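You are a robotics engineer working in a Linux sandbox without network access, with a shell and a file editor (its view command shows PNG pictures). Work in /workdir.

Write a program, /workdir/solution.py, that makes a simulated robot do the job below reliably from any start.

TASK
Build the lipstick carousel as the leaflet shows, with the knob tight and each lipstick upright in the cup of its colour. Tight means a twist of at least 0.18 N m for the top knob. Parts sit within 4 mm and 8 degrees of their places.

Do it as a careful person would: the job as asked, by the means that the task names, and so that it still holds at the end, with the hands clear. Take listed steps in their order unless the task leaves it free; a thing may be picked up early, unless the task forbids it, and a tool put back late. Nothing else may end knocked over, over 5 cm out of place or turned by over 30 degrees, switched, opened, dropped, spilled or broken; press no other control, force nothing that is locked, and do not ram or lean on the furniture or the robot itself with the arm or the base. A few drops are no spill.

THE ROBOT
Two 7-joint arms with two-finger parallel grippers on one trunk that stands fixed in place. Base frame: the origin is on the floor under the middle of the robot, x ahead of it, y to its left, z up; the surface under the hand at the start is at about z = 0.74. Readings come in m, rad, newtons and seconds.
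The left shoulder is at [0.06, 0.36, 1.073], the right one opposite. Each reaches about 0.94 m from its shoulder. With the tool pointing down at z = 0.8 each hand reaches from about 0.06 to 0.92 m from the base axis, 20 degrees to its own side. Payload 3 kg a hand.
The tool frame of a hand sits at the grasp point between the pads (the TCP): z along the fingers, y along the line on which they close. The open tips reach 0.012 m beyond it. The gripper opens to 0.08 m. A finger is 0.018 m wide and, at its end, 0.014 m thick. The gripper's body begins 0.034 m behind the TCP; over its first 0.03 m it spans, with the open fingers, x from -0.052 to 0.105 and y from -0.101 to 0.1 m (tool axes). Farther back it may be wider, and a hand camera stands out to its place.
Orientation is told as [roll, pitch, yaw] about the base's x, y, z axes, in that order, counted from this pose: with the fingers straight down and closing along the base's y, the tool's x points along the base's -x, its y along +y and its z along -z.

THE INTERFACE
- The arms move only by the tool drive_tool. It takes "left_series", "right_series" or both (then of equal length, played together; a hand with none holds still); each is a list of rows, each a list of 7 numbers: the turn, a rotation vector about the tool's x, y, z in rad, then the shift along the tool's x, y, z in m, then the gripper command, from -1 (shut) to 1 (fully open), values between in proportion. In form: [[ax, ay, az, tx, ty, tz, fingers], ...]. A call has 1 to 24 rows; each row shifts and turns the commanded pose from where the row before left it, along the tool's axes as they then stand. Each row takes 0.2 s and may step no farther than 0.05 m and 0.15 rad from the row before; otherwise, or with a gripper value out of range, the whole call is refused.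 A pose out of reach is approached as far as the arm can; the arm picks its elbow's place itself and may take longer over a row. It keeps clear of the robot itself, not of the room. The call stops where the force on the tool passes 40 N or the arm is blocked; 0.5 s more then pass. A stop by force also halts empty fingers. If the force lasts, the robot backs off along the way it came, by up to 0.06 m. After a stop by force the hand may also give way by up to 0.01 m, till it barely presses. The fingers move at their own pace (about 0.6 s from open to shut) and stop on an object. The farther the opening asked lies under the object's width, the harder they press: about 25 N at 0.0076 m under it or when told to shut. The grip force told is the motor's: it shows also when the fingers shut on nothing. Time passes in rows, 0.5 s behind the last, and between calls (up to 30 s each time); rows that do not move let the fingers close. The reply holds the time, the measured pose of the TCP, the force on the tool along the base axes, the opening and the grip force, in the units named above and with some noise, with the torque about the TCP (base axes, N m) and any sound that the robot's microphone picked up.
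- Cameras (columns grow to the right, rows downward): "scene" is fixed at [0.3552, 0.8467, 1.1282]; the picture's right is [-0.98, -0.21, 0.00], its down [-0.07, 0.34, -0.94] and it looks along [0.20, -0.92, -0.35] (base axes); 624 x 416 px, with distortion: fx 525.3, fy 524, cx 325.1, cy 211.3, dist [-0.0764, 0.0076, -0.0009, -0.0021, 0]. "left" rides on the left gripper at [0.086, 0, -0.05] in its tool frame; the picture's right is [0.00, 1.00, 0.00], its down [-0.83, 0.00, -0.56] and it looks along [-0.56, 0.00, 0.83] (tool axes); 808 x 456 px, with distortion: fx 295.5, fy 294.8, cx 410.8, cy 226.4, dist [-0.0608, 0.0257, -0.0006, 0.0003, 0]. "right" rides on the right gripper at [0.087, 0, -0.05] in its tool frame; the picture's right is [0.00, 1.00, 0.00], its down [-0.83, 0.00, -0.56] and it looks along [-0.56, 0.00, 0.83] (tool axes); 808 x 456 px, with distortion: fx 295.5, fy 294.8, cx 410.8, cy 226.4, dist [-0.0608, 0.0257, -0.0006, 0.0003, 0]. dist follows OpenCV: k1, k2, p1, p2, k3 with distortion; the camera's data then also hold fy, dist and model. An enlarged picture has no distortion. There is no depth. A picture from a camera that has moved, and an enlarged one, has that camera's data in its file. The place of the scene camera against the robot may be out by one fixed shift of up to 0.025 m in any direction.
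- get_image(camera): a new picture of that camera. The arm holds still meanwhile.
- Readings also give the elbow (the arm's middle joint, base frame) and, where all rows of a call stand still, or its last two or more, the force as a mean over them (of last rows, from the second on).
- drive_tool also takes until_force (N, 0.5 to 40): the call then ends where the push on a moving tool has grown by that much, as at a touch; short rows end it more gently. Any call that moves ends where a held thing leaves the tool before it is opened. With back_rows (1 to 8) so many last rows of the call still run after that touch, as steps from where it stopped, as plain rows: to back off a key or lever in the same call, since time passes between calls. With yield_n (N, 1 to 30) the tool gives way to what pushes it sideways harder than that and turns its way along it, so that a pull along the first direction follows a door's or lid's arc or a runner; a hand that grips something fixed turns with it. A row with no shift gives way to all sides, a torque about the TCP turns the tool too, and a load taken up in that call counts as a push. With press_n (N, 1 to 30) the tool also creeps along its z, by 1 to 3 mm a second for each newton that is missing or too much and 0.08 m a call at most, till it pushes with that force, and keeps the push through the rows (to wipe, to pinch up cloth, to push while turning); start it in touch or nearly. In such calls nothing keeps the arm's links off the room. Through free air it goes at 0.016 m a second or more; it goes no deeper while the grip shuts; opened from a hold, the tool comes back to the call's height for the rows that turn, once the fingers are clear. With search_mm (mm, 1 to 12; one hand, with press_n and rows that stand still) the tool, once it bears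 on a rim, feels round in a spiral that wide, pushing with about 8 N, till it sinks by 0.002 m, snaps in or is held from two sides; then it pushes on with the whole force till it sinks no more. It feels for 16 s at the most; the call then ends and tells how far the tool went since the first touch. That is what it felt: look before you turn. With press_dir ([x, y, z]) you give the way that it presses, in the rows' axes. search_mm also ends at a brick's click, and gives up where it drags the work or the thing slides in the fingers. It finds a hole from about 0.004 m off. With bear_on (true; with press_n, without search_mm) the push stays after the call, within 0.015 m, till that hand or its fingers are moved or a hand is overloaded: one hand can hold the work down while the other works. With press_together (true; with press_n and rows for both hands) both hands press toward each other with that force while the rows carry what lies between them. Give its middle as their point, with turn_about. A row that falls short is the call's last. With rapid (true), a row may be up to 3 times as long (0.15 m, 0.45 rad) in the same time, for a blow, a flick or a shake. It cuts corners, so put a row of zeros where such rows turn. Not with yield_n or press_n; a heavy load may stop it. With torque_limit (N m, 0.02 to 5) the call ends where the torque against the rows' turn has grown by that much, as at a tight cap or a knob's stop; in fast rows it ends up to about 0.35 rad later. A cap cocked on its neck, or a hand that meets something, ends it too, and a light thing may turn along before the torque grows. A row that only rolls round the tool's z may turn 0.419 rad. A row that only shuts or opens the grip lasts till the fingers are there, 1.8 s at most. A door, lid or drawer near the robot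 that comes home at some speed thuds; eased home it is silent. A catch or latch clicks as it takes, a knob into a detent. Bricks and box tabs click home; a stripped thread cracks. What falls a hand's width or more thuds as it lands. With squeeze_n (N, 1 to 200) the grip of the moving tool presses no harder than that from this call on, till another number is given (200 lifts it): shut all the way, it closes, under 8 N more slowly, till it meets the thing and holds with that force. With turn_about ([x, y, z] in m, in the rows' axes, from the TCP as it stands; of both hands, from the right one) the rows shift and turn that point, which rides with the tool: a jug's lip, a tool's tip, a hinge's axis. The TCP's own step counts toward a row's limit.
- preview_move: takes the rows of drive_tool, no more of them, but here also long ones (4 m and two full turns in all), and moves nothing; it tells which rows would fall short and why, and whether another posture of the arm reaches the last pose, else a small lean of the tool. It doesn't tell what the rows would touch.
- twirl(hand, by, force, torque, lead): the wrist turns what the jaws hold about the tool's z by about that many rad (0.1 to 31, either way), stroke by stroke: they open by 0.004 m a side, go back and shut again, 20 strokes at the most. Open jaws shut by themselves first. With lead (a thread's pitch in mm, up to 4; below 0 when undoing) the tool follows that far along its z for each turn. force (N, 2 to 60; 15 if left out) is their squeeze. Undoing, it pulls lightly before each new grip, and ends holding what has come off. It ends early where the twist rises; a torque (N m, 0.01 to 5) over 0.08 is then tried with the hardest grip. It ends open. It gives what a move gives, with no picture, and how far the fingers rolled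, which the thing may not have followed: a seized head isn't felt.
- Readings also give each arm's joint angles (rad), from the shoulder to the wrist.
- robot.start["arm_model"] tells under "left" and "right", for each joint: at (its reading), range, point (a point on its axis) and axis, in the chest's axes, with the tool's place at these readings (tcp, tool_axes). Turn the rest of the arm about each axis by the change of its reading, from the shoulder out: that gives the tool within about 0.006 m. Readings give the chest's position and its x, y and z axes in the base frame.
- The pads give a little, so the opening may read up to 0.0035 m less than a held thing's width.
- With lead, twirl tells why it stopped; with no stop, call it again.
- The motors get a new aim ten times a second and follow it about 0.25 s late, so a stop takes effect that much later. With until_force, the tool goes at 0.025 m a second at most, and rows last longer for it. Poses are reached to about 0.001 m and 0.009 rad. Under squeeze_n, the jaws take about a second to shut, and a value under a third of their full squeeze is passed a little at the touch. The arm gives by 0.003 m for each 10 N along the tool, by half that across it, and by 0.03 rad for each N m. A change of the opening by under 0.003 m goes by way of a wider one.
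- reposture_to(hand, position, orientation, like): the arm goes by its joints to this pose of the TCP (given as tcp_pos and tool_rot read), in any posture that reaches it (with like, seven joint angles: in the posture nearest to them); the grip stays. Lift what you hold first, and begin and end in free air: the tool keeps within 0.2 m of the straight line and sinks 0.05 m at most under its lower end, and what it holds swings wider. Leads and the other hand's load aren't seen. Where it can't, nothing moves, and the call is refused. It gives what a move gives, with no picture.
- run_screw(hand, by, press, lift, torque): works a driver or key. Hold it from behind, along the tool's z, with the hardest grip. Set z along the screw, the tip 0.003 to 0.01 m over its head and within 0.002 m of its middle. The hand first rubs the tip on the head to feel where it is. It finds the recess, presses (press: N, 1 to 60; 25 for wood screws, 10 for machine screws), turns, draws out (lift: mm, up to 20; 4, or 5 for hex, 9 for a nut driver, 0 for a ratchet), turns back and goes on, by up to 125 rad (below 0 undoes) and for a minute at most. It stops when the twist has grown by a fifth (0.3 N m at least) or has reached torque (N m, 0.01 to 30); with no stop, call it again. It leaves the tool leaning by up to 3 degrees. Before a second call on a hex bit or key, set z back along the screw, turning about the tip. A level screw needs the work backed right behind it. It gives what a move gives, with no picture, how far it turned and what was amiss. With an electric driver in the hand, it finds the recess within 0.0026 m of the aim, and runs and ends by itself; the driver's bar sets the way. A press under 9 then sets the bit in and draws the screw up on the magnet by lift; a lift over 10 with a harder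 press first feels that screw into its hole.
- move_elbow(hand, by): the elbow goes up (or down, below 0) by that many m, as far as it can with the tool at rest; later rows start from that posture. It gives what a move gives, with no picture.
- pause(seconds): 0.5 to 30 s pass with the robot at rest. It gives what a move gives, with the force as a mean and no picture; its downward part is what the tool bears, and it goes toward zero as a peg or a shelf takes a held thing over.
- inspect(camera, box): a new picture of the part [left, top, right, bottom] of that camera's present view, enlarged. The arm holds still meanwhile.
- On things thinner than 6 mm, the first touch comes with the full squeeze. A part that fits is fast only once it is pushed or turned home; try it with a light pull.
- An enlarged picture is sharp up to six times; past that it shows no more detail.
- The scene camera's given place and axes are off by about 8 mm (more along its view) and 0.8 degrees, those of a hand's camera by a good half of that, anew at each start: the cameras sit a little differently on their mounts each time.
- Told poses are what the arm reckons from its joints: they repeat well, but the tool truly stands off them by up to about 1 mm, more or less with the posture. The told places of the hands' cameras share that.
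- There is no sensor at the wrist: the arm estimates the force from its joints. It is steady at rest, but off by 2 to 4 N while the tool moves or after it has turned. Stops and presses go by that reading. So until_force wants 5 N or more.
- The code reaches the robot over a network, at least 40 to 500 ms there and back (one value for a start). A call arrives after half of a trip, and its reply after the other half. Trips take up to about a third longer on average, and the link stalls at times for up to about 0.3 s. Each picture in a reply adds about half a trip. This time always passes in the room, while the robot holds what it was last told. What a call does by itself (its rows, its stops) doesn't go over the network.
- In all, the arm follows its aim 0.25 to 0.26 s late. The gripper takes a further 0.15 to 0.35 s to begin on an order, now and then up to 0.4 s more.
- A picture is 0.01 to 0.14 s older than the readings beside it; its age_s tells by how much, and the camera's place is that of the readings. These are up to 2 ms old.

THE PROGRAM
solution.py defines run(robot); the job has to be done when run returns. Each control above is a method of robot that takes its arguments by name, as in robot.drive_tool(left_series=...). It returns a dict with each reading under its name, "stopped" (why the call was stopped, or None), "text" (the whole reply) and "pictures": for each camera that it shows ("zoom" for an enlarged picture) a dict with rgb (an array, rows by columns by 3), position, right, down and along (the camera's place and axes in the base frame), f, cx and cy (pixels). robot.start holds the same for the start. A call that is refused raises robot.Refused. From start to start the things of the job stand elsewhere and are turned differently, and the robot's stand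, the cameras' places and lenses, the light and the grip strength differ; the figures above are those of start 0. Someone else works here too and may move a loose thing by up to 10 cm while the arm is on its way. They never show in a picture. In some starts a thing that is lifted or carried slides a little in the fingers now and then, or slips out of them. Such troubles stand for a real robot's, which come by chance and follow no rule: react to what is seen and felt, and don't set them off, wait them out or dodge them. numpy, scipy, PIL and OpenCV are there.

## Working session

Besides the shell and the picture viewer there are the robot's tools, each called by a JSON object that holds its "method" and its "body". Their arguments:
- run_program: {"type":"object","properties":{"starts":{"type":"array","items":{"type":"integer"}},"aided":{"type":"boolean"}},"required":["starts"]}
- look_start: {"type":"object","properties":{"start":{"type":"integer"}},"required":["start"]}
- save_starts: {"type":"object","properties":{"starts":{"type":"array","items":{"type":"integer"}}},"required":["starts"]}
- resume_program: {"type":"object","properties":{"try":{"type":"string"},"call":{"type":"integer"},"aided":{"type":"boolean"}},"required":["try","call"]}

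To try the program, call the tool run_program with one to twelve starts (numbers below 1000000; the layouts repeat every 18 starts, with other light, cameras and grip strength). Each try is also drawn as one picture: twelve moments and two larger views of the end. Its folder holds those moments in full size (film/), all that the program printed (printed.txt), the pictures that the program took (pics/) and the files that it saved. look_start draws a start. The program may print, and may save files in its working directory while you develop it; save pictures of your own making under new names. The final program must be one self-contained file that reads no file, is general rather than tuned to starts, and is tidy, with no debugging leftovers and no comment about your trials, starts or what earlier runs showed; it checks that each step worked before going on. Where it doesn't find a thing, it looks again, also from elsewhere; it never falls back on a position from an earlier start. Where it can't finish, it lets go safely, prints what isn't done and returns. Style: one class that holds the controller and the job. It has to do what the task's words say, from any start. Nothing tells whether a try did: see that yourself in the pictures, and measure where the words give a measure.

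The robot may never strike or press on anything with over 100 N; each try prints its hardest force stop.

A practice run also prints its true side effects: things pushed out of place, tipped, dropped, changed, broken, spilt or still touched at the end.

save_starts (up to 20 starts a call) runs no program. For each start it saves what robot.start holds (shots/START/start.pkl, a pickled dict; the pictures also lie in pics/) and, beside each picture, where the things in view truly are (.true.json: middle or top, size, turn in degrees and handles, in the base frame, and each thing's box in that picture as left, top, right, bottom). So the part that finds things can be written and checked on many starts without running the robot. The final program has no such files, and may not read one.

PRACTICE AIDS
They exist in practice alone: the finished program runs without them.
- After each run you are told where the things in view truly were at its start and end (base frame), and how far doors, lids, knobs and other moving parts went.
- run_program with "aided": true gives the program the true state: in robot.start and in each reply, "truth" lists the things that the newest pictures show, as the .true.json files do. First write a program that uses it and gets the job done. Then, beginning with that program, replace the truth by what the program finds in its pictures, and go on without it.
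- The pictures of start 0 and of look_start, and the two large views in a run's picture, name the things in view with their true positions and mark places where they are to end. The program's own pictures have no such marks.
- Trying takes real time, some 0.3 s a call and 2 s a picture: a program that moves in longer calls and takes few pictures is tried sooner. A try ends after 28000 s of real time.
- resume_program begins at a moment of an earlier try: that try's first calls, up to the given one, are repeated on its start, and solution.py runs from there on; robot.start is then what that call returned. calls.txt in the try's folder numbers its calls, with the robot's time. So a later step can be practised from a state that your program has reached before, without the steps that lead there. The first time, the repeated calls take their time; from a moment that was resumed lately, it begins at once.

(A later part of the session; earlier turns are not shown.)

```bash
cd /workdir && sed -n 1,330p src/40_job.py
```

```text
def within_reach(arm, tool):
    """The pose, drawn in toward the shoulder where it would overstretch the arm."""
    inward = (arm.shoulder - tool[:3, 3]) * (1, 1, 0)
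    return pose(inward / norm(inward) * max(posture(arm, tool)[0] - REACH, 0)) @ tool


def leg(arm, start, goal, pace):
    """Poses for the rows of a straight move that begins and ends gently."""
    marks = [between(arm, start, goal, share) for share in np.linspace(0, 1, 13)]
    steps = [inv(before) @ after for before, after in pairwise(marks)]
    rows = 12 * max(max(norm(step[:3, 3]) / pace, norm(turn_of(step)) / 0.14) for step in steps)
    speeds = [0.5, *[1] * int(np.ceil(rows - 1.2)), 0.55, 0.15]
    return [between(arm, start, goal, share) for share in np.cumsum(speeds) / sum(speeds)]


def viewpoint(spot, distance, yaw, slant):
    """The tool's pose from which its camera looks at a spot, slanted from the vertical."""
    camera = pose(spot, yaw * UP) @ pose(turn=(0, -slant, 0)) @ DOWN @ spin(TURN / 4)
    return camera @ pose(-distance * UP) @ inv(CAMERA_MOUNT)


# ------------------------------------------------------------------------------ the job

# The left hand's first views, mirrored for the right one: x, y, distance, yaw, slant.
SURVEY = [(0.74, 0.36, 0.38, 0, 0.45), (0.6, 0.27, 0.42, -1.5, 0.6), (0.72, 0, 0.44, -0.4, 0.7),
          (0.48, 0.02, 0.36, -0.2, 0.35), (0.58, 0.22, 0.4, 1.2, 0.5), (0.46, 0.36, 0.36, 0, 0.3)]
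NOOKS = [(0.86, 0.38), (0.86, -0.38), (0.7, 0), (0.52, 0.38), (0.52, -0.38), (0.4, 0)]
CALIBRATION = [0.004, 0.004, 0.008, 0.008, 0.008, 0.008, MM, MM, MM]
BRISK, GENTLE = 0.045, 0.003  # m for each row
STROKE = 1.9  # rad that the hand turns the knob, either side of the wrist's middle
TIGHT = 0.27  # N m; leaves a margin over 0.18 for the error of the reading


class CarouselBuilder:
    """Controls both arms and builds the carousel. A step that fails raises RuntimeError."""

    def __init__(self, robot):
        self.robot, self.readings = robot, robot.start
        self.arms = [self.new_arm("left", 1), self.new_arm("right", -1)]
        self.things = [Record(name=name, shape=MODELS[name], pose=None, failed_grips=[])
                       for name in [*MODELS, "bearing", *["divider"] * 3]]
        self.base, self.large, self.small = self.named("base", "turntable")
        self.places = self.list_places()
        self.clutter = None

    def new_arm(self, name, side):
        picture = self.robot.start["pictures"][name]
        arm = Record(name=name, side=side, shoulder=np.array([0.06, 0.36 * side, 1.073]),
                     lens=lens_of(picture), frame=np.array(picture["rgb"].shape[1::-1]),
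                     mount_error=np.eye(4), shift=np.zeros(3), bias=np.zeros(6),
                     opening=0.08, load=None, hold=None)
        self.match_readings(arm, picture)
        return arm

    def list_places(self):
        """The leaflet's steps. Seats are a part's possible poses on its carrier; it goes in by
        depth, and may be let go and slide the last stretch where the post keeps the hand off.
        """
        def place(name, carrier, seat, turns, depth, slide=0):
            return Record(name=name, carrier=carrier, depth=depth * MM, slide=slide * MM, thing=None,
                          seats=[seat @ spin(k * TURN / turns) for k in range(turns)])

        def on_post(name, height, turns=72):
            return place(name, self.base, raised(spin(TURN / 8), height * MM), turns,
                         164 - height, max(130 - height, 0))

        return [on_post("bearing", 16.8), on_post("large turntable", 25.8, 4),
                *(place("divider", self.large, spin(k * TURN / 4) @ pose((0.047, 0, 0.004)), 2, 42)
                  for k in range(4)),
                on_post("sleeve", 71.8), on_post("bearing", 93.8),
                on_post("small turntable", 102.8, 4), on_post("washer", 146.4),
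                on_post("knob", 161),
                *(place(shade + " lipstick", self.small, pose(cup_place(shade) * MM), 72, 20)
                  for shade in SHADES)]

    def named(self, *words):
        return [thing for thing in self.things if thing.name.endswith(words)]

    def standing(self):
        """The things whose poses are known, other than those in the hands."""
        return [thing for thing in self.things if thing.pose is not None
                and not among(thing, [arm.load for arm in self.arms])]

    def other(self, arm):
        return self.arms[arm is self.arms[0]]

    # Moving the arms

    def tool(self, arm):
        told = pose(self.readings[arm.name + "_tcp_pos"],
                    Rotation.from_euler("xyz", self.readings[arm.name + "_tool_rot"]).as_rotvec())
        return pose(arm.shift) @ nudged(told @ DOWN, arm.bias)

    def match_readings(self, arm, picture):
        """Makes the readings of the tool's pose agree with the place told for its camera."""
        LOG('bias', arm.name, (told_camera(picture) @ inv(CAMERA_MOUNT) - pose(-arm.shift) @ self.tool(arm))[:3, 3] * 1000, turn_of(told_camera(picture) @ inv(CAMERA_MOUNT) @ inv(self.tool(arm))) * 1000)  #dev
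        arm.bias = np.zeros(6)
        read, told = self.tool(arm), pose(arm.shift) @ told_camera(picture) @ inv(CAMERA_MOUNT)
        arm.bias = np.r_[(told - read)[:3, 3], turn_of(told @ inv(read))]

    def width(self, arm):
        return self.readings[arm.name + "_grip_width"]

    def drive(self, arm, path, **options):
        """Takes the tool through a pose for each row; returns why it was stopped, if it was."""
        fingers = np.clip(arm.opening / 0.04 - 1, -1, 1)
        steps = [inv(before) @ after for before, after in pairwise([self.tool(arm), *path])]
        rows = np.round([[*turn_of(step), *step[:3, 3], fingers] for step in steps], 6).tolist()
        for first in range(0, len(rows), 24):
            self.readings = self.robot.drive_tool(**{arm.name + "_series": rows[first:first + 24]},
                                                  **options)
            if arm.load is not None:
                self.check_load(arm)
            if self.readings["stopped"]:
                break
        return self.readings["stopped"]

    def centre_load(self, arm):
        """Shut fingers have their load midway between them."""
        held = inv(self.tool(arm)) @ arm.load.pose
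        held[1, 3] -= carried(held, GRIPS[arm.load.name][1] * MM * UP)[1]
        arm.hold, arm.load.pose = inv(held), self.tool(arm) @ held

    def check_load(self, arm):
        thing = arm.load
        thing.pose = self.tool(arm) @ inv(arm.hold)
        width = GRIPS[thing.name][2] * MM
        if not max(width - 4.5 * MM, 0.4 * MM) < self.width(arm) < width + 2 * MM:
            arm.load = None
            self.set_fingers(arm, self.width(arm) + 0.01)
            raise RuntimeError(f"the {thing.name} does not sit in the fingers")

    def set_fingers(self, arm, opening):
        arm.opening = opening
        self.drive(arm, [self.tool(arm)] * 2)

    def glide(self, arm, *corners, pace=BRISK):
        """Moves through free air, straight from one pose to the next."""
        corners = [within_reach(arm, corner) for corner in corners]
        path = [within_reach(arm, frame) for start, goal in pairwise([self.tool(arm), *corners])
                if norm(goal - start) > 1e-4 for frame in leg(arm, start, goal, pace)]
        stopped = self.drive(arm, path + [corners[-1]])
        if stopped:
            raise RuntimeError(f"the {arm.name} arm was stopped: {stopped}")

    def settle(self, arm, goal, tolerance=1.2 * MM):
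        """Moves to a pose near by and works off what the joints' friction leaves undone."""
        for _ in range(4):
            self.glide(arm, goal, pace=0.02)
            error = inv(goal) @ self.tool(arm)
            LOG('  settle', error[:3, 3] * 1000, turn_of(error) * 1000)  #dev
            if norm(error[:2, 3]) < tolerance and norm(turn_of(error)) < 15 * tolerance:
                return
        if norm(error[:3, 3]) > 3 * MM:
            raise RuntimeError(f"the {arm.name} arm does not reach its pose")

    def lower(self, arm, goal):
        """Goes down until the tool touches; returns how far it stays above the goal."""
        self.drive(arm, leg(arm, self.tool(arm), goal, GENTLE), until_force=7)
        LOG('  lower', (self.tool(arm) - goal)[:3, 3] * 1000, self.readings['stopped'], self.readings[arm.name + '_force'])  #dev
        return (self.tool(arm) - goal)[2, 3]

    def travel(self, arm, goal, stay_high=False):
        """Moves over everything that stands on the table, and then down to a pose."""
        start, goal, other = self.tool(arm), within_reach(arm, goal), self.other(arm)
        way = [between(arm, start, goal, share) for share in np.linspace(0, 1, 25)]
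        if min(norm((frame - self.tool(other))[:2, 3]) for frame in way[12:]) < 0.29:
            self.glide(other, pose((0.35, 0.52 * other.side, 1.06)) @ DOWN)
        heights = relief(self.standing(), wide=True).clip(TABLE + 0.075)
        load = [] if arm.load is None else [carried(inv(arm.hold), arm.load.shape.cloud)]
        top = 0.025 + max(frame[2, 3] + intrusion(heights, arm, frame, self.width(arm), load=load)
                          for frame in way)
        corners = [raised(frame, max(top - frame[2, 3], 0)) for frame in (start, goal)]
        self.glide(arm, *corners, *[goal] * (not stay_high))

    def stand_by(self, arm):
        """Brings a hand to where it is clear of the work and its camera sees the carousel."""
        spot = self.base.pose[:3, 3] * (1, 1, 0) + (max(0.4 - self.base.pose[0, 3], 0), 0, 1.03)
        goal = pose(spot, -arm.side * TURN / 4 * UP) @ pose((-0.38, 0, 0), (0, -0.26, 0)) @ DOWN
        if norm((goal - self.tool(arm))[:3, 3]) > 0.02:
            arm.opening = 0.08
            self.travel(arm, goal, stay_high=True)

    # Looking

    def look(self, arm, spot=None, radius=None):
        """A new view from a hand's camera, enlarged to a radius about a spot if one is given."""
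        if spot is None:
            picture = self.robot.get_image(camera=arm.name)["pictures"][arm.name]
        else:
            ray = arm.lens @ carried(inv(self.tool(arm) @ CAMERA_MOUNT @ arm.mount_error), spot)
            half = arm.frame * np.clip(radius * arm.lens[1, 1] / ray[2] / arm.frame[1], 1 / 12, 0.5)
            middle = np.clip(ray[:2] / ray[2], half, arm.frame - half)
            limits = [round(limit) for limit in (*(middle - half), *(middle + half))]
            picture = self.robot.inspect(camera=arm.name, box=limits)["pictures"]["zoom"]
        self.match_readings(arm, picture)
        screens = [Record(shape=gripper(round(self.width(hand) / MM)), pose=self.tool(hand))
                   for hand in self.arms]
        screens += [Record(shape=hand.load.shape, pose=hand.load.pose)
                    for hand in self.arms if hand.load is not None]
        return TAG(make_view(picture, arm, screens), picture)  #dev
        return make_view(picture, arm, screens)

    def survey(self):
        """Looks over the table, calibrates the cameras on the large parts and finds the rest."""
        views = []
        for arm in self.arms:
            other = self.other(arm)
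            self.glide(other, pose((0.35, 0.52 * other.side, 1.06)) @ DOWN)
            for x, y, distance, yaw, slant in SURVEY:
                self.glide(arm, viewpoint((x, y * arm.side, TABLE), distance, yaw * arm.side, slant))
                views.append(self.look(arm))
            arm.table_tone = table_tone(views[-len(SURVEY):])
        search(self.named("base", "turntable"), views, [], spread=0.015, least=0.05)
        self.calibrate(views, 0.015)
        for thing in self.things:
            thing.pose = None
        search(self.named("leaflet"), views, [], spread=0.05)
        self.search_missing(views, WORK_AREA)
        self.calibrate(views, 0.004)
        self.clutter = abs(evidence_maps(views, self.standing(), WORK_AREA)(TABLE + 0.006, None))
        for thing in self.things:  #dev
            SHOW('survey', thing, views, self)  #dev
        LOG('arms', [(a.mount_error[:3, 3] * 1000, turn_of(a.mount_error) * 1000, a.shift * 1000) for a in self.arms])  #dev
        self.find_missing(NOOKS)

    def calibrate(self, views, spread):
        if self.base.pose is not None:
            self.base.pose[2, 3] = TABLE
        groups = [([thing], np.multiply(table_slack(thing), [1, 1, 0.1 if thing is self.base else 1, 1, 1, 1]))
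                  for thing in self.standing()]
        fit(groups, views, self.standing(), spread, [(arm, CALIBRATION) for arm in self.arms])

    def search_missing(self, views, area):
        SNAP('search_missing', self, views, area)  #dev
        for words in (("base", "turntable"), ("divider", "lipstick"),
                      ("bearing", "sleeve", "washer", "knob")):
            missing = [thing for thing in self.named(*words) if thing.pose is None]
            if missing:
                search(missing, views, self.standing(), area)

    def find_missing(self, spots):
        """Looks at one spot after another, from three sides, until every thing is found."""
        for x, y in spots:
            if all(thing.pose is not None for thing in self.things):
                return
            arm, views = self.arms[int(y < 0)], []
            for yaw in np.arctan2(y - arm.shoulder[1], x) + np.array([-0.9, 0, 0.9]):
                arm.opening = 0.08
                self.travel(arm, viewpoint((x, y, TABLE), 0.35, yaw, 0.6), stay_high=True)
                views.append(self.look(arm))
            missing = [thing for thing in self.things if thing.pose is None]  #dev
            self.search_missing(views, np.add([[x], [y]], (-0.22, 0.22)))
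            for thing in missing:  #dev
                SHOW('found', thing, views, self)  #dev
        missing = [thing.name for thing in self.things if thing.pose is None]
        if missing:
            raise RuntimeError("not to be seen: " + ", ".join(missing))

    def watch(self, arm, spot):
        """The other hand's view of a spot, with a calibration of its own to be fitted."""
        view = self.look(self.other(arm), spot - 0.22 * (spot[2] - TABLE) * UP, 0.095)
        view.arm = Record(**vars(view.arm))
        return view

    def track(self, arm, views, carrier):
        """Follows the carousel, which slides and turns freely, and the hand's load, which may
        have slid and swung in the fingers. The last view is the other hand's.
        """
        SNAP('track', self, arm, views, carrier)  #dev
        self.base.pose[2, 3] = TABLE
        self.reseat(self.places)
        discs = [place.thing for place in self.places
                 if among(place.thing, [self.large, self.small])]
        groups = [([self.base, *discs], [1.5 * MM, 1.5 * MM, MM, 0, 0, 0]),
                  *(([disc], [0.3 * MM] * 3 + [0, 0, 0.05]) for disc in discs)]
        cameras = [(views[-1].arm, [0] * 6 + [1.5 * MM] * 3)]
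        fit(groups, views, self.standing(), 0.006, cameras)
        if carrier.shape.period:
            turn_to_fit(carrier, views)
            self.reseat(self.places)
        if arm.load is not None:
            self.centre_load(arm)
            before = arm.load.pose  #dev
            axes, yaw = self.tool(arm)[:3, :3], 0.02 * bool(arm.load.shape.period)
            groups.append(([arm.load], block_diag(axes, axes) * [0.004, MM, 0.004, 0.01, 0.06, yaw]))
        fit(groups, views, self.standing(), 0.006, cameras)
        self.reseat([place for place in self.places if place.carrier is not self.base])
        for thing in [self.base, *discs]:  #dev
            SHOW('  track', thing, views, self)  #dev
        LOG('  watcher', (views[-1].arm.shift - self.arms[views[-1].arm.side < 0].shift) * 1000)  #dev
        if match([self.base, *discs][-1], views, self.standing()).score < 0.25:
            raise RuntimeError("the carousel is not where it was")
        if arm.load is not None:
            LOG('  in hand', axes.T @ (arm.load.pose - before)[:3, 3] * 1000, axes.T @ turn_of(arm.load.pose @ inv(before)) * 1000)  #dev
            SHOW('  load', arm.load, views, self)  #dev
            if match(arm.load, views, self.standing()).score < 0.25:
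                raise RuntimeError(f"the {arm.load.name} is not seen in the fingers")
            arm.hold = inv(arm.load.pose) @ self.tool(arm)

    def reseat(self, places):
        """Lets the parts in these places follow their carriers; a turntable keeps its turn."""
        for place in places:
            if place.thing is not None:
                seat = place.carrier.pose @ place.seats[0]
                if place.name.endswith("turntable"):
                    seat = pose(seat[:3, 3], yaw_of(place.thing.pose) * UP)
                place.thing.pose = seat

    # The steps

    def pick(self, thing, plan):
        arm, views = plan.arm, []
        arm.opening = plan.opening
        # A divider is seen edge-on here, which tells little of its length and height.
        shifts = (0.4, 3, 0.4) if thing.name == "divider" else (3, 3, 1)
        slack = block_diag(thing.pose[:3, :3] * shifts * MM, np.diag(table_slack(thing)[3:]))
        above = (carried(thing.pose, thing.shape.cloud)[:, 2].max() + 0.02
                 - (thing.pose @ plan.approach)[2, 3])
        for move, height in ((self.travel, above + 0.08), (self.settle, above)):
            move(arm, raised(thing.pose @ plan.approach, height))
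            views.append(self.look(arm, carried(thing.pose, thing.shape.middle),
                                   thing.shape.size + 0.012))
            fit([([thing], slack)], views, self.standing(), 0.006)
            SHOW('  pick', thing, views, self)  #dev
            if match(thing, views[-1:], self.standing()).score < 0.3:
                raise RuntimeError(f"the {thing.name} is not where it was")
        self.settle(arm, raised(thing.pose @ plan.approach, above - 0.004))
        if self.lower(arm, thing.pose @ plan.approach) > 2.5 * MM:
            thing.failed_grips.append(self.tool(arm))
```

```bash
cd /workdir && sed -n 331,700p src/40_job.py
```

```text
            raise RuntimeError(f"the fingers do not get down beside the {thing.name}")
        self.set_fingers(arm, 0)
        LOG('  held', (inv(self.tool(arm)) @ thing.pose)[:3, 3] * 1000, self.width(arm), self.readings[arm.name + '_grip_force'], self.readings[arm.name + '_force'])  #dev
        arm.load = thing
        self.centre_load(arm)
        self.check_load(arm)
        self.glide(arm, raised(self.tool(arm), 0.03), pace=0.01)

    def insert(self, thing, plan):
        """Lines the load up over its place and lowers it as far as the hand can follow."""
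        arm, place = plan.arm, plan.place

        def seated(height=0.0):
            return raised(place.carrier.pose @ plan.seat @ arm.hold, height)

        self.travel(arm, seated(place.depth + 0.018))
        for attempt in range(7):
            mouth = carried(place.carrier.pose @ plan.seat, place.depth * UP)
            views = [self.look(arm, thing.pose[:3, 3], thing.shape.size + 0.035),
                     self.watch(arm, mouth)]
            self.track(arm, views, place.carrier)
            error = inv(self.tool(arm)) @ seated(place.depth + 0.018)
            LOG('  error', error[:3, 3] * 1000, turn_of(error) * 1000)  #dev
            if norm(error[:3, 3]) < 0.005 and norm(turn_of(error)) < 0.07:
                aside = pose(carried(spin(2.1 * attempt), (MM * (attempt > 1), 0, 0)))
                fall = fall_height(relief(self.standing()), arm, seated(), thing)
                self.settle(arm, aside @ seated(place.depth + 0.003), 0.5 * MM)
                if self.lower(arm, aside @ seated(min(fall, place.slide))) < 2 * MM:
                    return
            self.glide(arm, seated(place.depth + 0.018), pace=0.01)
        raise RuntimeError(f"the {thing.name} does not go into its place")

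    def release(self, arm):
        thing, arm.load = arm.load, None
        self.set_fingers(arm, release_opening(thing))

    def advance_slots(self, arm):
        """Pushes the divider between the open fingers a quarter round, for the next slot."""
        post, start = pose(self.base.pose[:3, 3]), self.tool(arm)
        turns = [post @ spin(-arm.side * TURN / 8 * (1 - np.cos(phase))) @ inv(post)
                 for phase in np.linspace(0, np.pi, 21)[1:]]
        stopped = self.drive(arm, [turn @ start for turn in turns])
        LOG('  swing', stopped, self.readings[arm.name + '_force'])  #dev
        self.large.pose = self.large.pose @ spin(yaw_of(self.tool(arm) @ inv(start)))
        self.reseat(self.places)

    def check_seat(self, arm, thing, place, seat):
        """Lifts the open hand and makes sure that the thing has stayed in its place."""
        thing.pose = place.carrier.pose @ seat
        self.glide(arm, raised(self.tool(arm), 0.08), pace=0.025)
        middle = carried(thing.pose, thing.shape.middle)
        views = [self.look(arm, middle, thing.shape.size + 0.035), self.watch(arm, middle)]
        self.track(arm, views, place.carrier)
        thing.pose = seat = place.carrier.pose @ seat
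        lean = 0.003 if place.carrier is self.base else 0.03
        slack = [MM, MM, 0.003, lean, lean, 0.1 * bool(thing.shape.period)]
        fit([([thing], slack)], views, self.standing(), 0.004)
        error = inv(seat) @ thing.pose
        LOG('  seat', error[:3, 3] * 1000, turn_of(error) * 1000)  #dev
        SHOW('  seat', thing, views, self)  #dev
        if (match(thing, views, self.standing()).score < 0.3 or norm(error[:3, 3]) > 0.003
                or lean_of(error) > 0.12):
            raise RuntimeError(f"the {thing.name} is not seen in its place")
        place.thing = thing

    def roll(self, arm, steps, **options):
        start = self.tool(arm)
        self.drive(arm, [start @ spin(angle) for angle in np.cumsum(steps)], **options)

    def tighten(self, place):
        """Turns the knob down in strokes, pressing so that the base does not turn along. The
        twist is what the wrist is relieved of when the fingers open.
        """
        place.seats, knob, twist = [pose(0.1544 * UP)], place.thing, 0

        def grip(arm, angle):
            axis = carried(self.base.pose @ place.seats[0], 0.0175 * UP)
            return wrist_frame(arm, axis, -UP) @ spin(arm.side * TURN / 8 + angle)

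        arm = min(self.arms, key=lambda arm: abs(posture(arm, grip(arm, 0))[0] - 0.5))
        self.stand_by(self.other(arm))
        arm.opening = 0.04
        self.travel(arm, raised(grip(arm, -STROKE), 0.045))
        spot = knob.pose[:3, 3]
        place.thing = None
        self.track(arm, [self.look(arm, spot - 0.03 * UP, 0.08), self.watch(arm, spot)], self.small)
        self.settle(arm, raised(grip(arm, -STROKE), 0.03))
        for _ in range(45):
            angle = posture(arm, self.tool(arm))[1]
            if angle > STROKE - 1:
                self.roll(arm, [(-STROKE - angle) / 12] * 12)
                angle = -STROKE
            self.settle(arm, grip(arm, angle))
            self.set_fingers(arm, 0)
            if abs(self.width(arm) - GRIPS["knob"][2] * MM) > 0.003:
                raise RuntimeError("the knob is not on the post")
            if twist < 0.1:
                self.roll(arm, [0, 0] + [0.3] * int((STROKE - angle) / 0.3 - 1),
                          press_n=14, torque_limit=0.25)
            self.roll(arm, [0, 0, 0, 0.15, 0.12, 0.06, 0.03, 0.015, 0.008], press_n=14)
            LOG('  stroke', round(angle, 1), round(posture(arm, self.tool(arm))[1], 1), self.tool(arm)[:3, 3], self.width(arm), self.readings[arm.name + '_force'], self.readings[arm.name + '_joint angles'])  #dev
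            twist = self.readings[arm.name + "_wrist_torque"][2]
            self.set_fingers(arm, 0.036)
            twist -= self.readings[arm.name + "_wrist_torque"][2]
            LOG('  twist', twist, self.readings['t'], PEEK(self, self.other(arm)))  #dev
            if twist > TIGHT:
                self.check_seat(arm, knob, place, place.seats[0])
                print(f"The knob is tight at {twist:.2f} N m.")
                return
        raise RuntimeError("the knob does not get tight")

    def put_back(self, arm, spot):
        """Sets the load down at the pose that it was taken from."""
        thing = arm.load
        self.travel(arm, raised(spot @ arm.hold, 0.03))
        self.settle(arm, raised(spot @ arm.hold, 0.025))
        self.lower(arm, spot @ arm.hold)
        self.release(arm)
        thing.pose = spot

    def install(self, name):
        """Brings a part of this name to a free place for it, trying anew after a setback."""
        places = [place for place in self.places if place.name == name and place.thing is None]
        thing = next(thing for thing in self.named(name)
                     if not among(thing, [place.thing for place in self.places]))
        if thing is self.small:
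            self.base.pose = pose(self.base.pose[:3, 3], (yaw_of(self.large.pose) - TURN / 8) * UP)
        for _ in range(3):
            plan = plan_transfer(self.arms, thing, places if name == "divider" else places[:1],
                                 self.standing(), self.clutter)
            if plan is None:
                raise RuntimeError(f"there is no way to grip the {name}")
            LOG('==', name, self.readings['t'], plan.arm.name, round(plan.cost, 1), plan.opening, posture(plan.arm, thing.pose @ plan.approach), lean_of(plan.hold @ DOWN))  #dev
            spot = thing.pose
            try:
                self.stand_by(self.other(plan.arm))
                self.pick(thing, plan)
                self.insert(thing, plan)
                self.release(plan.arm)
                if name == "divider" and len(places) > 1:
                    self.advance_slots(plan.arm)
                self.check_seat(plan.arm, thing, plan.place, plan.seat)
                if name == "knob":
                    self.tighten(plan.place)
                return
            except RuntimeError as setback:
                print("Trying again:", setback)
                LOG('SETBACK', setback, [(self.width(a), self.tool(a)[:3, 3]) for a in self.arms], self.readings['t'])  #dev
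                if plan.arm.load is not None:
                    self.put_back(plan.arm, spot)
                spots, thing.pose = [thing.pose[:2, 3], spot[:2, 3]], None
                self.glide(plan.arm, raised(self.tool(plan.arm), 0.05))
                self.find_missing(spots)
        raise RuntimeError(f"the {name} could not be put in its place")

    def build(self):
        try:
            self.survey()
            for name in [place.name for place in self.places]:
                self.install(name)
            print("The carousel is built.")
        except (RuntimeError, self.robot.Refused) as trouble:
            print(f"Stopped: {trouble}. Not in place:",
                  ", ".join(place.name for place in self.places if place.thing is None))
            return
        for arm in self.arms:
            self.stand_by(arm)


def run(robot):
    robot = RECORD(robot)  #dev
    CarouselBuilder(robot).build()
```

```bash
cd /workdir && cat src/35_plan.py src/30_search.py dev/devtools.py
```

```text
# ---------------------------------------------------------------------------- planning

CHART = np.array([(0.0, 1.25), (-0.85, 0.85)])
REACH = 0.715  # from the shoulder to the wrist
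TWIST = 2.78  # of the last joint, either way from the middle of its range

# Where a part is gripped: how far off its middle, the fingertips' height on it, its width (mm).
GRIPS = {"bearing": (0, 1.5, 39.6), "large turntable": (0, 29, 30), "divider": (20, 23.5, 4),
         "sleeve": (0, 6, 23.6), "small turntable": (0, 26.5, 24), "washer": (0, 1.5, 29.6),
         "knob": (0, 2, 26), **{shade + " lipstick": (0, 55, 18.5) for shade in SHADES}}


def cells(points):
    limits = np.round(np.ptp(CHART, axis=1) / MM)
    return tuple(((points[:, :2] - CHART[:, 0]) / MM + 0.5).clip(0, limits).astype(int).T)


def relief(things, wide=False):
    """Map of the heights of the table and the things, which are a little or much widened."""
    heights = np.full(np.add(cells(CHART.T[1:]), 1).ravel(), TABLE - MM, np.float32)
    for thing in things:
        points = carried(thing.pose, thing.shape.cloud)
        np.maximum.at(heights, cells(points), points[:, 2])
    brush = np.ones((41, 41)) if wide else cv2.getStructuringElement(cv2.MORPH_ELLIPSE, (5, 5))
    return cv2.dilate(heights, np.uint8(brush))


def wrist_frame(arm, position, axis):
    """The frame with this origin and z axis whose x axis points back along the forearm."""
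    across = np.cross(axis, arm.shoulder - position)
    axes = np.c_[np.cross(across, axis), across, axis]
    return np.vstack([np.c_[axes / norm(axes, axis=0), position], (0, 0, 0, 1)])


def posture(arm, tool):
    """How far an arm is stretched and its last joint twisted for a pose of the tool."""
    frame = wrist_frame(arm, tool[:3, 3], tool[:3, 2])
    return (norm(carried(frame, (0.088, 0, -0.208)) - arm.shoulder),
            wrapped(yaw_of(inv(frame) @ tool) - arm.side * TURN / 8))


def between(arm, start, goal, share):
    """A pose on the way from start to goal, turned the way round that the wrist allows."""
    blend = (1 - share) * start + share * goal
    twist = (1 - share) * posture(arm, start)[1] + share * posture(arm, goal)[1]
    return wrist_frame(arm, blend[:3, 3], blend[:3, 2]) @ spin(twist + arm.side * TURN / 8)


def intrusion(heights, arm, tool, opening, margin=0, load=()):
    """How deep a hand, its wrist and its load reach into a relief; below 0 where they are clear."""
    points = np.vstack([
        carried(tool, np.vstack([gripper(round(opening / MM), margin).cloud, *load])),
        carried(wrist_frame(arm, tool[:3, 3], tool[:3, 2]), wrist(arm.side, margin))])
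    return (heights[cells(points)] - points[:, 2]).max()


def strain(arm, tool):
    """Cost of a pose for an arm, infinite where it is out of reach."""
    stretch, twist = posture(arm, tool)
    if stretch > REACH or abs(twist) > TWIST or tool[2, 2] > -0.55 or abs(tool[2, 1]) > 0.2:
        return np.inf
    return 80 * max(stretch - 0.69, 0) + 0.1 * abs(twist) + 3 * max(abs(twist) - 2.4, 0)


def crowding(heights, arm, tool, opening):
    """Cost of a pose by how near the hand comes to things, infinite where it meets one."""
    for margin, cost in ((12, 0), (6, 0.4), (3, 1.2), (0, 3)):
        if intrusion(heights, arm, tool, opening, margin) <= 0:
            return cost
    return np.inf


def clutter_cost(clutter, tool, opening):
    """Cost of fingertips that come down near the table where the pictures show a rim or a peg."""
    tips = carried(tool, [(x, side * (opening / 2 + y), 0.012) for side in (-1, 1)
                          for x in spaced(-0.014, 0.014, GRID) for y in spaced(0.002, 0.02, GRID)])
    edges = sample(clutter, (tips[:, :2] - WORK_AREA[:, 0]) / GRID)
    return 14 * np.mean(edges ** 2) * (tips[:, 2].min() < TABLE + 0.014)


def holds(thing):
    """Yields the poses that the tool may have on a thing, each with a cost."""
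    offset, tips, _ = np.multiply(GRIPS[thing.name], MM)
    floor = carried(thing.pose, thing.shape.cloud)[:, 2].min()
    corners = [(-0.009, 0, 0.012), (0.009, 0, 0.012)]
    tilts = np.radians([0, 6, -6, 12, -12, 20, -20, 28, 35, 40, 45, 50, 55])
    for x, yaw, tilt in product({offset, -offset}, range(0, 360, 180 if offset else 5), tilts):
        hold = pose((x, 0, 0), np.radians(yaw) * UP) @ pose(turn=(0, tilt, 0)) @ DOWN
        tool = thing.pose @ raised(hold, tips - carried(hold, corners)[:, 2].min())
        tool = raised(tool, max(floor + 1.5 * MM - carried(tool, corners)[:, 2].min(), 0))
        yield 5 * abs(tilt), inv(thing.pose) @ tool


@cache
def approaches(name):
    """Costs and openings with which the fingers may come down, and how the tool stands aside:
    a low part in a tight corner can be swept in by one finger as they shut.
    """
    width = GRIPS[name][2] * MM
    sweeps = [(3 + abs(share), 0.08, pose((0, share * (0.037 - width / 2), 0)))
              for share in (-1, -0.5, 0.5, 1) if MODELS[name].height < 0.03]
    return [(0, width + 0.014, np.eye(4)), (0.5, width + 0.008, np.eye(4)), *sweeps]


def release_opening(thing):
    return (GRIPS[thing.name][2] + 7) * MM


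def fall_height(heights, arm, tool, thing):
    """How far above its seat a thing has to be let go for the hand to keep clear."""
    opening = release_opening(thing)
    return max(intrusion(heights, arm, tool, opening) > 0 and
               intrusion(heights, arm, tool, opening, 3), 0)


def plan_setting(arm, thing, hold, places, heights):
    """The best of the places, and the pose in it, for a thing that is held like this."""
    best = Record(cost=np.inf)
    for place in places:
        for seat in place.seats:
            tool = place.carrier.pose @ seat @ hold
            # With its camera on its own side, a hand leaves the other hand a second view.
            cost = strain(arm, tool) + 0.4 * abs(wrapped(yaw_of(tool) - 2.2 * arm.side))
            if cost < best.cost:
                fall = fall_height(heights, arm, tool, thing)
                cost += (np.inf if fall > place.slide else 3 + 5 * fall if fall
                         else crowding(heights, arm, tool, release_opening(thing)))
            if cost < best.cost:
                best = Record(cost=cost, place=place, seat=seat)
    return best


def plan_transfer(arms, thing, places, others, clutter):
    """Chooses the arm, the grip and the place for a thing; None where there is no way."""
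    heights = relief([other for other in others if other is not thing])
    options = []
    for arm, (cost, hold) in product(arms, holds(thing)):
        tool = thing.pose @ hold
        cost += 6 * max(arm.side * (places[0].carrier.pose - tool)[1, 3], 0)
        cost += sum(4 * (tool[:, 1] @ failed[:, 1]) ** 8 for failed in thing.failed_grips)
        options += [Record(cost=cost + extra, arm=arm, hold=hold, approach=hold @ aside,
                           opening=opening) for extra, opening, aside in approaches(thing.name)]
    best, setting_costs = Record(cost=np.inf), {}
    for option in sorted(options, key=lambda option: option.cost):
        arm, hold, tool = option.arm, option.hold, thing.pose @ option.approach
        if option.cost < best.cost:
            option.cost += strain(arm, tool)
        if option.cost < best.cost:
            kind = arm.name, *np.round(hold if thing.shape.period else hold[2], 3).flat
            if kind not in setting_costs:
                setting_costs[kind] = plan_setting(arm, thing, hold, places, heights).cost
            option.cost += setting_costs[kind]
        if option.cost < best.cost:
            option.cost += (clutter_cost(clutter, tool, option.opening)
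                            + crowding(heights, arm, tool, option.opening))
            best = min(best, option, key=lambda option: option.cost)
    if best.cost == np.inf:
        return None
    setting = plan_setting(best.arm, thing, best.hold, places, heights)
    return Record(place=setting.place, seat=setting.seat, **vars(best))


# ----------------------------------------------------------------------- finding things

GRID = 2 * MM


def tinted(view, tint):
    """A picture of how well each pixel suits a colour of the models, from 0 to 255."""
    if not view.tints:
        tones = tone(cv2.resize(view.rgb, None, fx=0.5, fy=0.5)) - view.arm.table_tone
        view.tints = [np.uint8(255 * likeness(tones, k)) for k in range(len(COLOURS))]
    return cv2.resize(view.tints[tint], view.rgb.shape[1::-1])


def evidence_maps(views, others, area):
    """Returns a function that maps the edges or a colour at a height, as the views agree."""
    xs, ys = np.meshgrid(*(np.arange(low, high, GRID) for low, high in area))
    size, coarse = xs.shape[::-1], np.dstack([xs, ys, 0 * xs])[2::5, 2::5]

    def from_above(view, image, z):
        plane = [[GRID, 0, area[0][0]], [0, GRID, area[1][0]], [0, 0, z], [0, 0, 1]]
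        return cv2.warpPerspective(image, view.lens @ inv(camera_of(view))[:3] @ plane, size,
                                   flags=cv2.INTER_LINEAR | cv2.WARP_INVERSE_MAP)

    @cache
    def trust(index, z):
        view, points = views[index], coarse.reshape(-1, 3) + z * UP
        eye = camera_of(view)[:3, 3]
        seen = sample(view.rgb, project(view, coarse + z * UP)[0]).any(2).ravel()
        for screen in view.screens + [other for other in others if other.name == "leaflet"]:
            seen[seen] = ~hidden_by(screen.shape, screen.pose, points[seen], eye, 0)
        weight = seen / (1 + (norm((points - eye)[:, :2], axis=1) / 0.3) ** 2)
        return weight.reshape(coarse.shape[:2]).astype(np.float32)

    @cache
    def evidence(z, tint):
        total, weights = 0, 0.1
        for index, view in enumerate(views):
            if tint is None:
                field = edge_field(from_above(view, view.rgb, z))
                value = (field[..., 0] + 1j * field[..., 1]) / (field[..., 2] + 1)
            else:
                value = from_above(view, tinted(view, tint), z) / np.float32(255)
            weight = cv2.resize(trust(index, z), size)
            total, weights = total + weight * value, weights + weight
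        return total / weights if tint is None else np.float16(total / weights)

    return evidence


def likelihood(shape, rest, evidence, stride):
    """Maps how well a model in a resting pose suits the evidence at each place of the area."""
    ways, edges = shape.edges[:, 3:] @ rest[:3, :3].T, carried(rest, shape.edges[:, :3])
    level = (abs(ways[:, 2]) < 0.1) & (edges[:, 2] > TABLE + 3 * MM)
    level &= ~hidden_by(shape, rest, edges, 100 * UP, -0.6 * MM)
    cores = carried(rest, shape.skin[:, :3] - 2 * MM * shape.skin[:, 3:6])
    probes = [(edges[k], None, -complex(ways[k, 0], -ways[k, 1]) ** 2)
              for k in np.flatnonzero(level)[::level.sum() // 40 + 1]]
    probes += [(cores[k], int(shape.skin[k, 6]), 1.0)
               for k in range(0, len(cores), len(cores) // 50 + 1)]
    total = None
    for (x, y, z), tint, factor in probes:
        down, right = round(y / GRID), round(x / GRID)
        layer = evidence(round(z / 0.008 + 0.25) * 0.008, tint)
        if total is None:
            total = np.zeros(np.floor_divide(layer.shape, stride), np.float32)
        layer = layer[down % stride::stride, right % stride::stride]
        source, target = (tuple(slice(max(sign * k, 0), max(n + min(sign * k, 0), 0)) for k, n in
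                                zip((down // stride, right // stride), total.shape))
                          for sign in (1, -1))
        total[target] += (layer[source] * factor).real
    return total / len(probes)


def likely_poses(shape, rests, evidence, area):
    """Yields poses on the table, from those at which the evidence suits a model best."""
    stride = 2 if shape.size > 0.05 else 1
    maps = np.array([likelihood(shape, rest, evidence, stride) for rest in rests])
    best = maps.max(0)
    while best.max() > max(0.4 * maps.max(), 0.15):
        row, column = np.unravel_index(np.argmax(best), best.shape)
        place = np.array(area)[:, 0] + GRID * stride * np.array([column, row])
        yield pose((*place, 0)) @ rests[np.argmax(maps[:, row, column])]
        cv2.circle(best, (int(column), int(row)), int(max(0.6 * shape.size, 0.02) / GRID / stride),
                   0, -1)


def resting_poses(name):
    shape = MODELS[name]
    if name == "leaflet":
        return [raised(spin(angle), TABLE) for angle in spaced(-0.3, 0.3, 0.024)]
    steps = max(1, round(shape.period * shape.radius / (5 * MM)))
    return [raised(spin(k * shape.period / steps), TABLE) for k in range(steps)]


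def overlap(thing, other):
    """Whether the middle of one thing lies in the other."""
    middle = carried(thing.pose, thing.shape.middle)
    if other.name == "leaflet":
        x, y, _ = carried(inv(other.pose), middle)
        return x > 0 and abs(y) < other.shape.cloud[:, 1].max()
    x, y, z = carried(inv(other.pose), middle)
    inside = np.hypot(x, y) < other.shape.radius + 0.005 and -0.02 < z < other.shape.height + 0.04
    return inside and (other.name != "divider" or abs(y) < 0.012)


def table_slack(thing, shift=0.005):
    return [shift, shift, 0.003, 0, 0, 0.1 if thing.shape.period else 0]


def search(wanted, views, others, area=WORK_AREA, spread=0.005, least=0.42):
    """Looks for the wanted things in the views, and gives a pose to each one that it finds."""
    evidence, sites = evidence_maps(views, others, area), []
    names = [thing.name for thing in wanted]
    for name in dict.fromkeys(names):
        offers = (Record(name=name, shape=MODELS[name], pose=guess) for guess in
                  likely_poses(MODELS[name], resting_poses(name), evidence, area))
        free = (offer for offer in offers if not any(overlap(offer, other) for other in others))
        for offer in islice(free, 2 * names.count(name) + 3):
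            fit([([offer], table_slack(offer, spread))], views, others, spread)
            if name.endswith("turntable") and match(offer, views, others).score > 0.2:
                turn_to_fit(offer, views)
                fit([([offer], table_slack(offer, spread))], views, others, spread)
            offer.score = match(offer, views, others).score
            DEBUG(offer, match(offer, views, others))  #dev
            if offer.score > least and not any(overlap(offer, other) for other in others):
                site = next((site for site in sites if overlap(offer, site[0])), None)
                sites.append([offer]) if site is None else site.append(offer)
    choices = [[max(site, key=lambda offer: offer.score * (offer.name == name)) for site in sites]
               for name in names]
    scores = np.array([[offer.score * (offer.name == name) for offer in row]
                       for name, row in zip(names, choices)])
    for row, column in zip(*linear_sum_assignment(scores, maximize=True)):
        if scores[row, column]:
            wanted[row].pose = choices[row][column].pose




import pickle as _pickle, time as _time
np.set_printoptions(suppress=True, precision=1, linewidth=250, legacy='1.25')
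_D = Record(log=None, truth={}, calls=[], n=0, pic=-1, snaps=None)
def DEBUG(*a): pass
def _fmt(a):
    if isinstance(a, (float, np.floating)): return f'{a:.4g}'
    if isinstance(a, np.ndarray) and a.size and abs(a).max() < 1.3 and a.size == 3 and a[2] > 0.7 and a[0] > 0.2: return '[' + ' '.join(f'{x:.4f}' for x in a) + ']'
    if isinstance(a, (list, tuple)): return '(' + ' '.join(map(_fmt, a)) + ')'
    return str(a)
def LOG(*a):
    if _D.log is None: _D.log = open('log.txt', 'w')
    print(_D.n, *map(_fmt, a), file=_D.log, flush=True)
def _kind(n):
    n = n.replace('new ', '')
    return {'carousel base': 'base', 'black collar': 'washer', 'top knob': 'knob', 'thrust bearing': 'bearing', 'large pink turntable': 'large turntable', 'spacer sleeve': 'sleeve', 'small cream turntable': 'small turntable'}.get(n, n)
def SHOW(tag, thing, views, job):
    if thing.pose is None: return LOG(tag, thing.name, 'MISSING')
    out = ' '.join('%.2f/%.2f/%.2f' % (m.edge, m.colour, m.shown) for m in [match(thing, v, job.standing()) for v in ([[v] for v in views] if len(views) < 5 else [views])])
    mid = carried(thing.pose, thing.shape.middle)
    c = [t for t in _D.truth if _kind(t['name']) == thing.name]
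    if c:
        t = min(c, key=lambda t: norm(mid - t['centre']))
        out += f" err {(mid - t['centre']) * 1000} tilt {t.get('tilt')}" + (f" yaw {np.degrees(wrapped(yaw_of(thing.pose) - np.radians(t['yaw']), thing.shape.period)):.1f}" if thing.shape.period else '')
    LOG(tag, thing.name, thing.pose[:3, 3], f'{np.degrees(yaw_of(thing.pose)):.1f}' if thing.shape.period else '', f'lean {np.degrees(lean_of(thing.pose)):.0f}' if lean_of(thing.pose) > 0.03 else '', out)
class RECORD:
    def __init__(s, robot):
        s.robot, s.start, s.Refused = robot, robot.start, robot.Refused
        s.recent = []
    def __getattr__(s, name):
        def call(**args):
            r = getattr(s.robot, name)(**args); _D.n += 1
            if r.get('pictures'):
                _D.pic += 1
                s.recent = (s.recent if _D.n < 32 else s.recent[-1:]) + [r.get('truth') or []]
                _D.truth = list({(t['name'], tuple(np.round(t['centre'], 1)) if 'divider' not in t['name'] else tuple(t['centre'])): t for l in s.recent for t in l}.values())
            extra = [l for l in r['text'].split('\n') if l and not l.startswith(('left_', 'right_', 'chest', 't:', 'left joints', 'right joints'))]
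            if extra and not r.get('pictures'): LOG('    TEXT', name, r.get('t'), ' | '.join(extra)[:400])
            return r
        return call
def PEEK(job, arm):
    if not _D.truth: return ''
    job.look(arm, job.base.pose[:3, 3] + 0.165 * UP, 0.02)
    return [(t['name'][:8], t['centre'], t['yaw']) for t in job.robot.recent[-1] if t['name'] in ('top knob', 'carousel base')]
def TAG(view, picture):
    view.source = _D.pic, {k: v for k, v in picture.items() if k != 'rgb'}
    return view
class _Snap(_pickle.Pickler):
    def persistent_id(s, o):
        if isinstance(o, RECORD): return ('robot',)
        if isinstance(o, np.ndarray) and o.size > 50000: return ('big',)
        if isinstance(o, Record) and hasattr(o, 'cloud'):
            for n, m in MODELS.items():
                if m is o: return ('model', n)
            return ('gripper', round(2000 * (abs(o.boxes[0, 1]) - o.boxes[0, 4])))
def SNAP(name, job, *args):
    if _D.pic < 0: return
    if _D.snaps is None: _D.snaps = open('snaps.pkl', 'wb')
    _Snap(_D.snaps).dump((_D.n, name, _D.truth, (vars(job), *args))); _D.snaps.flush()
```

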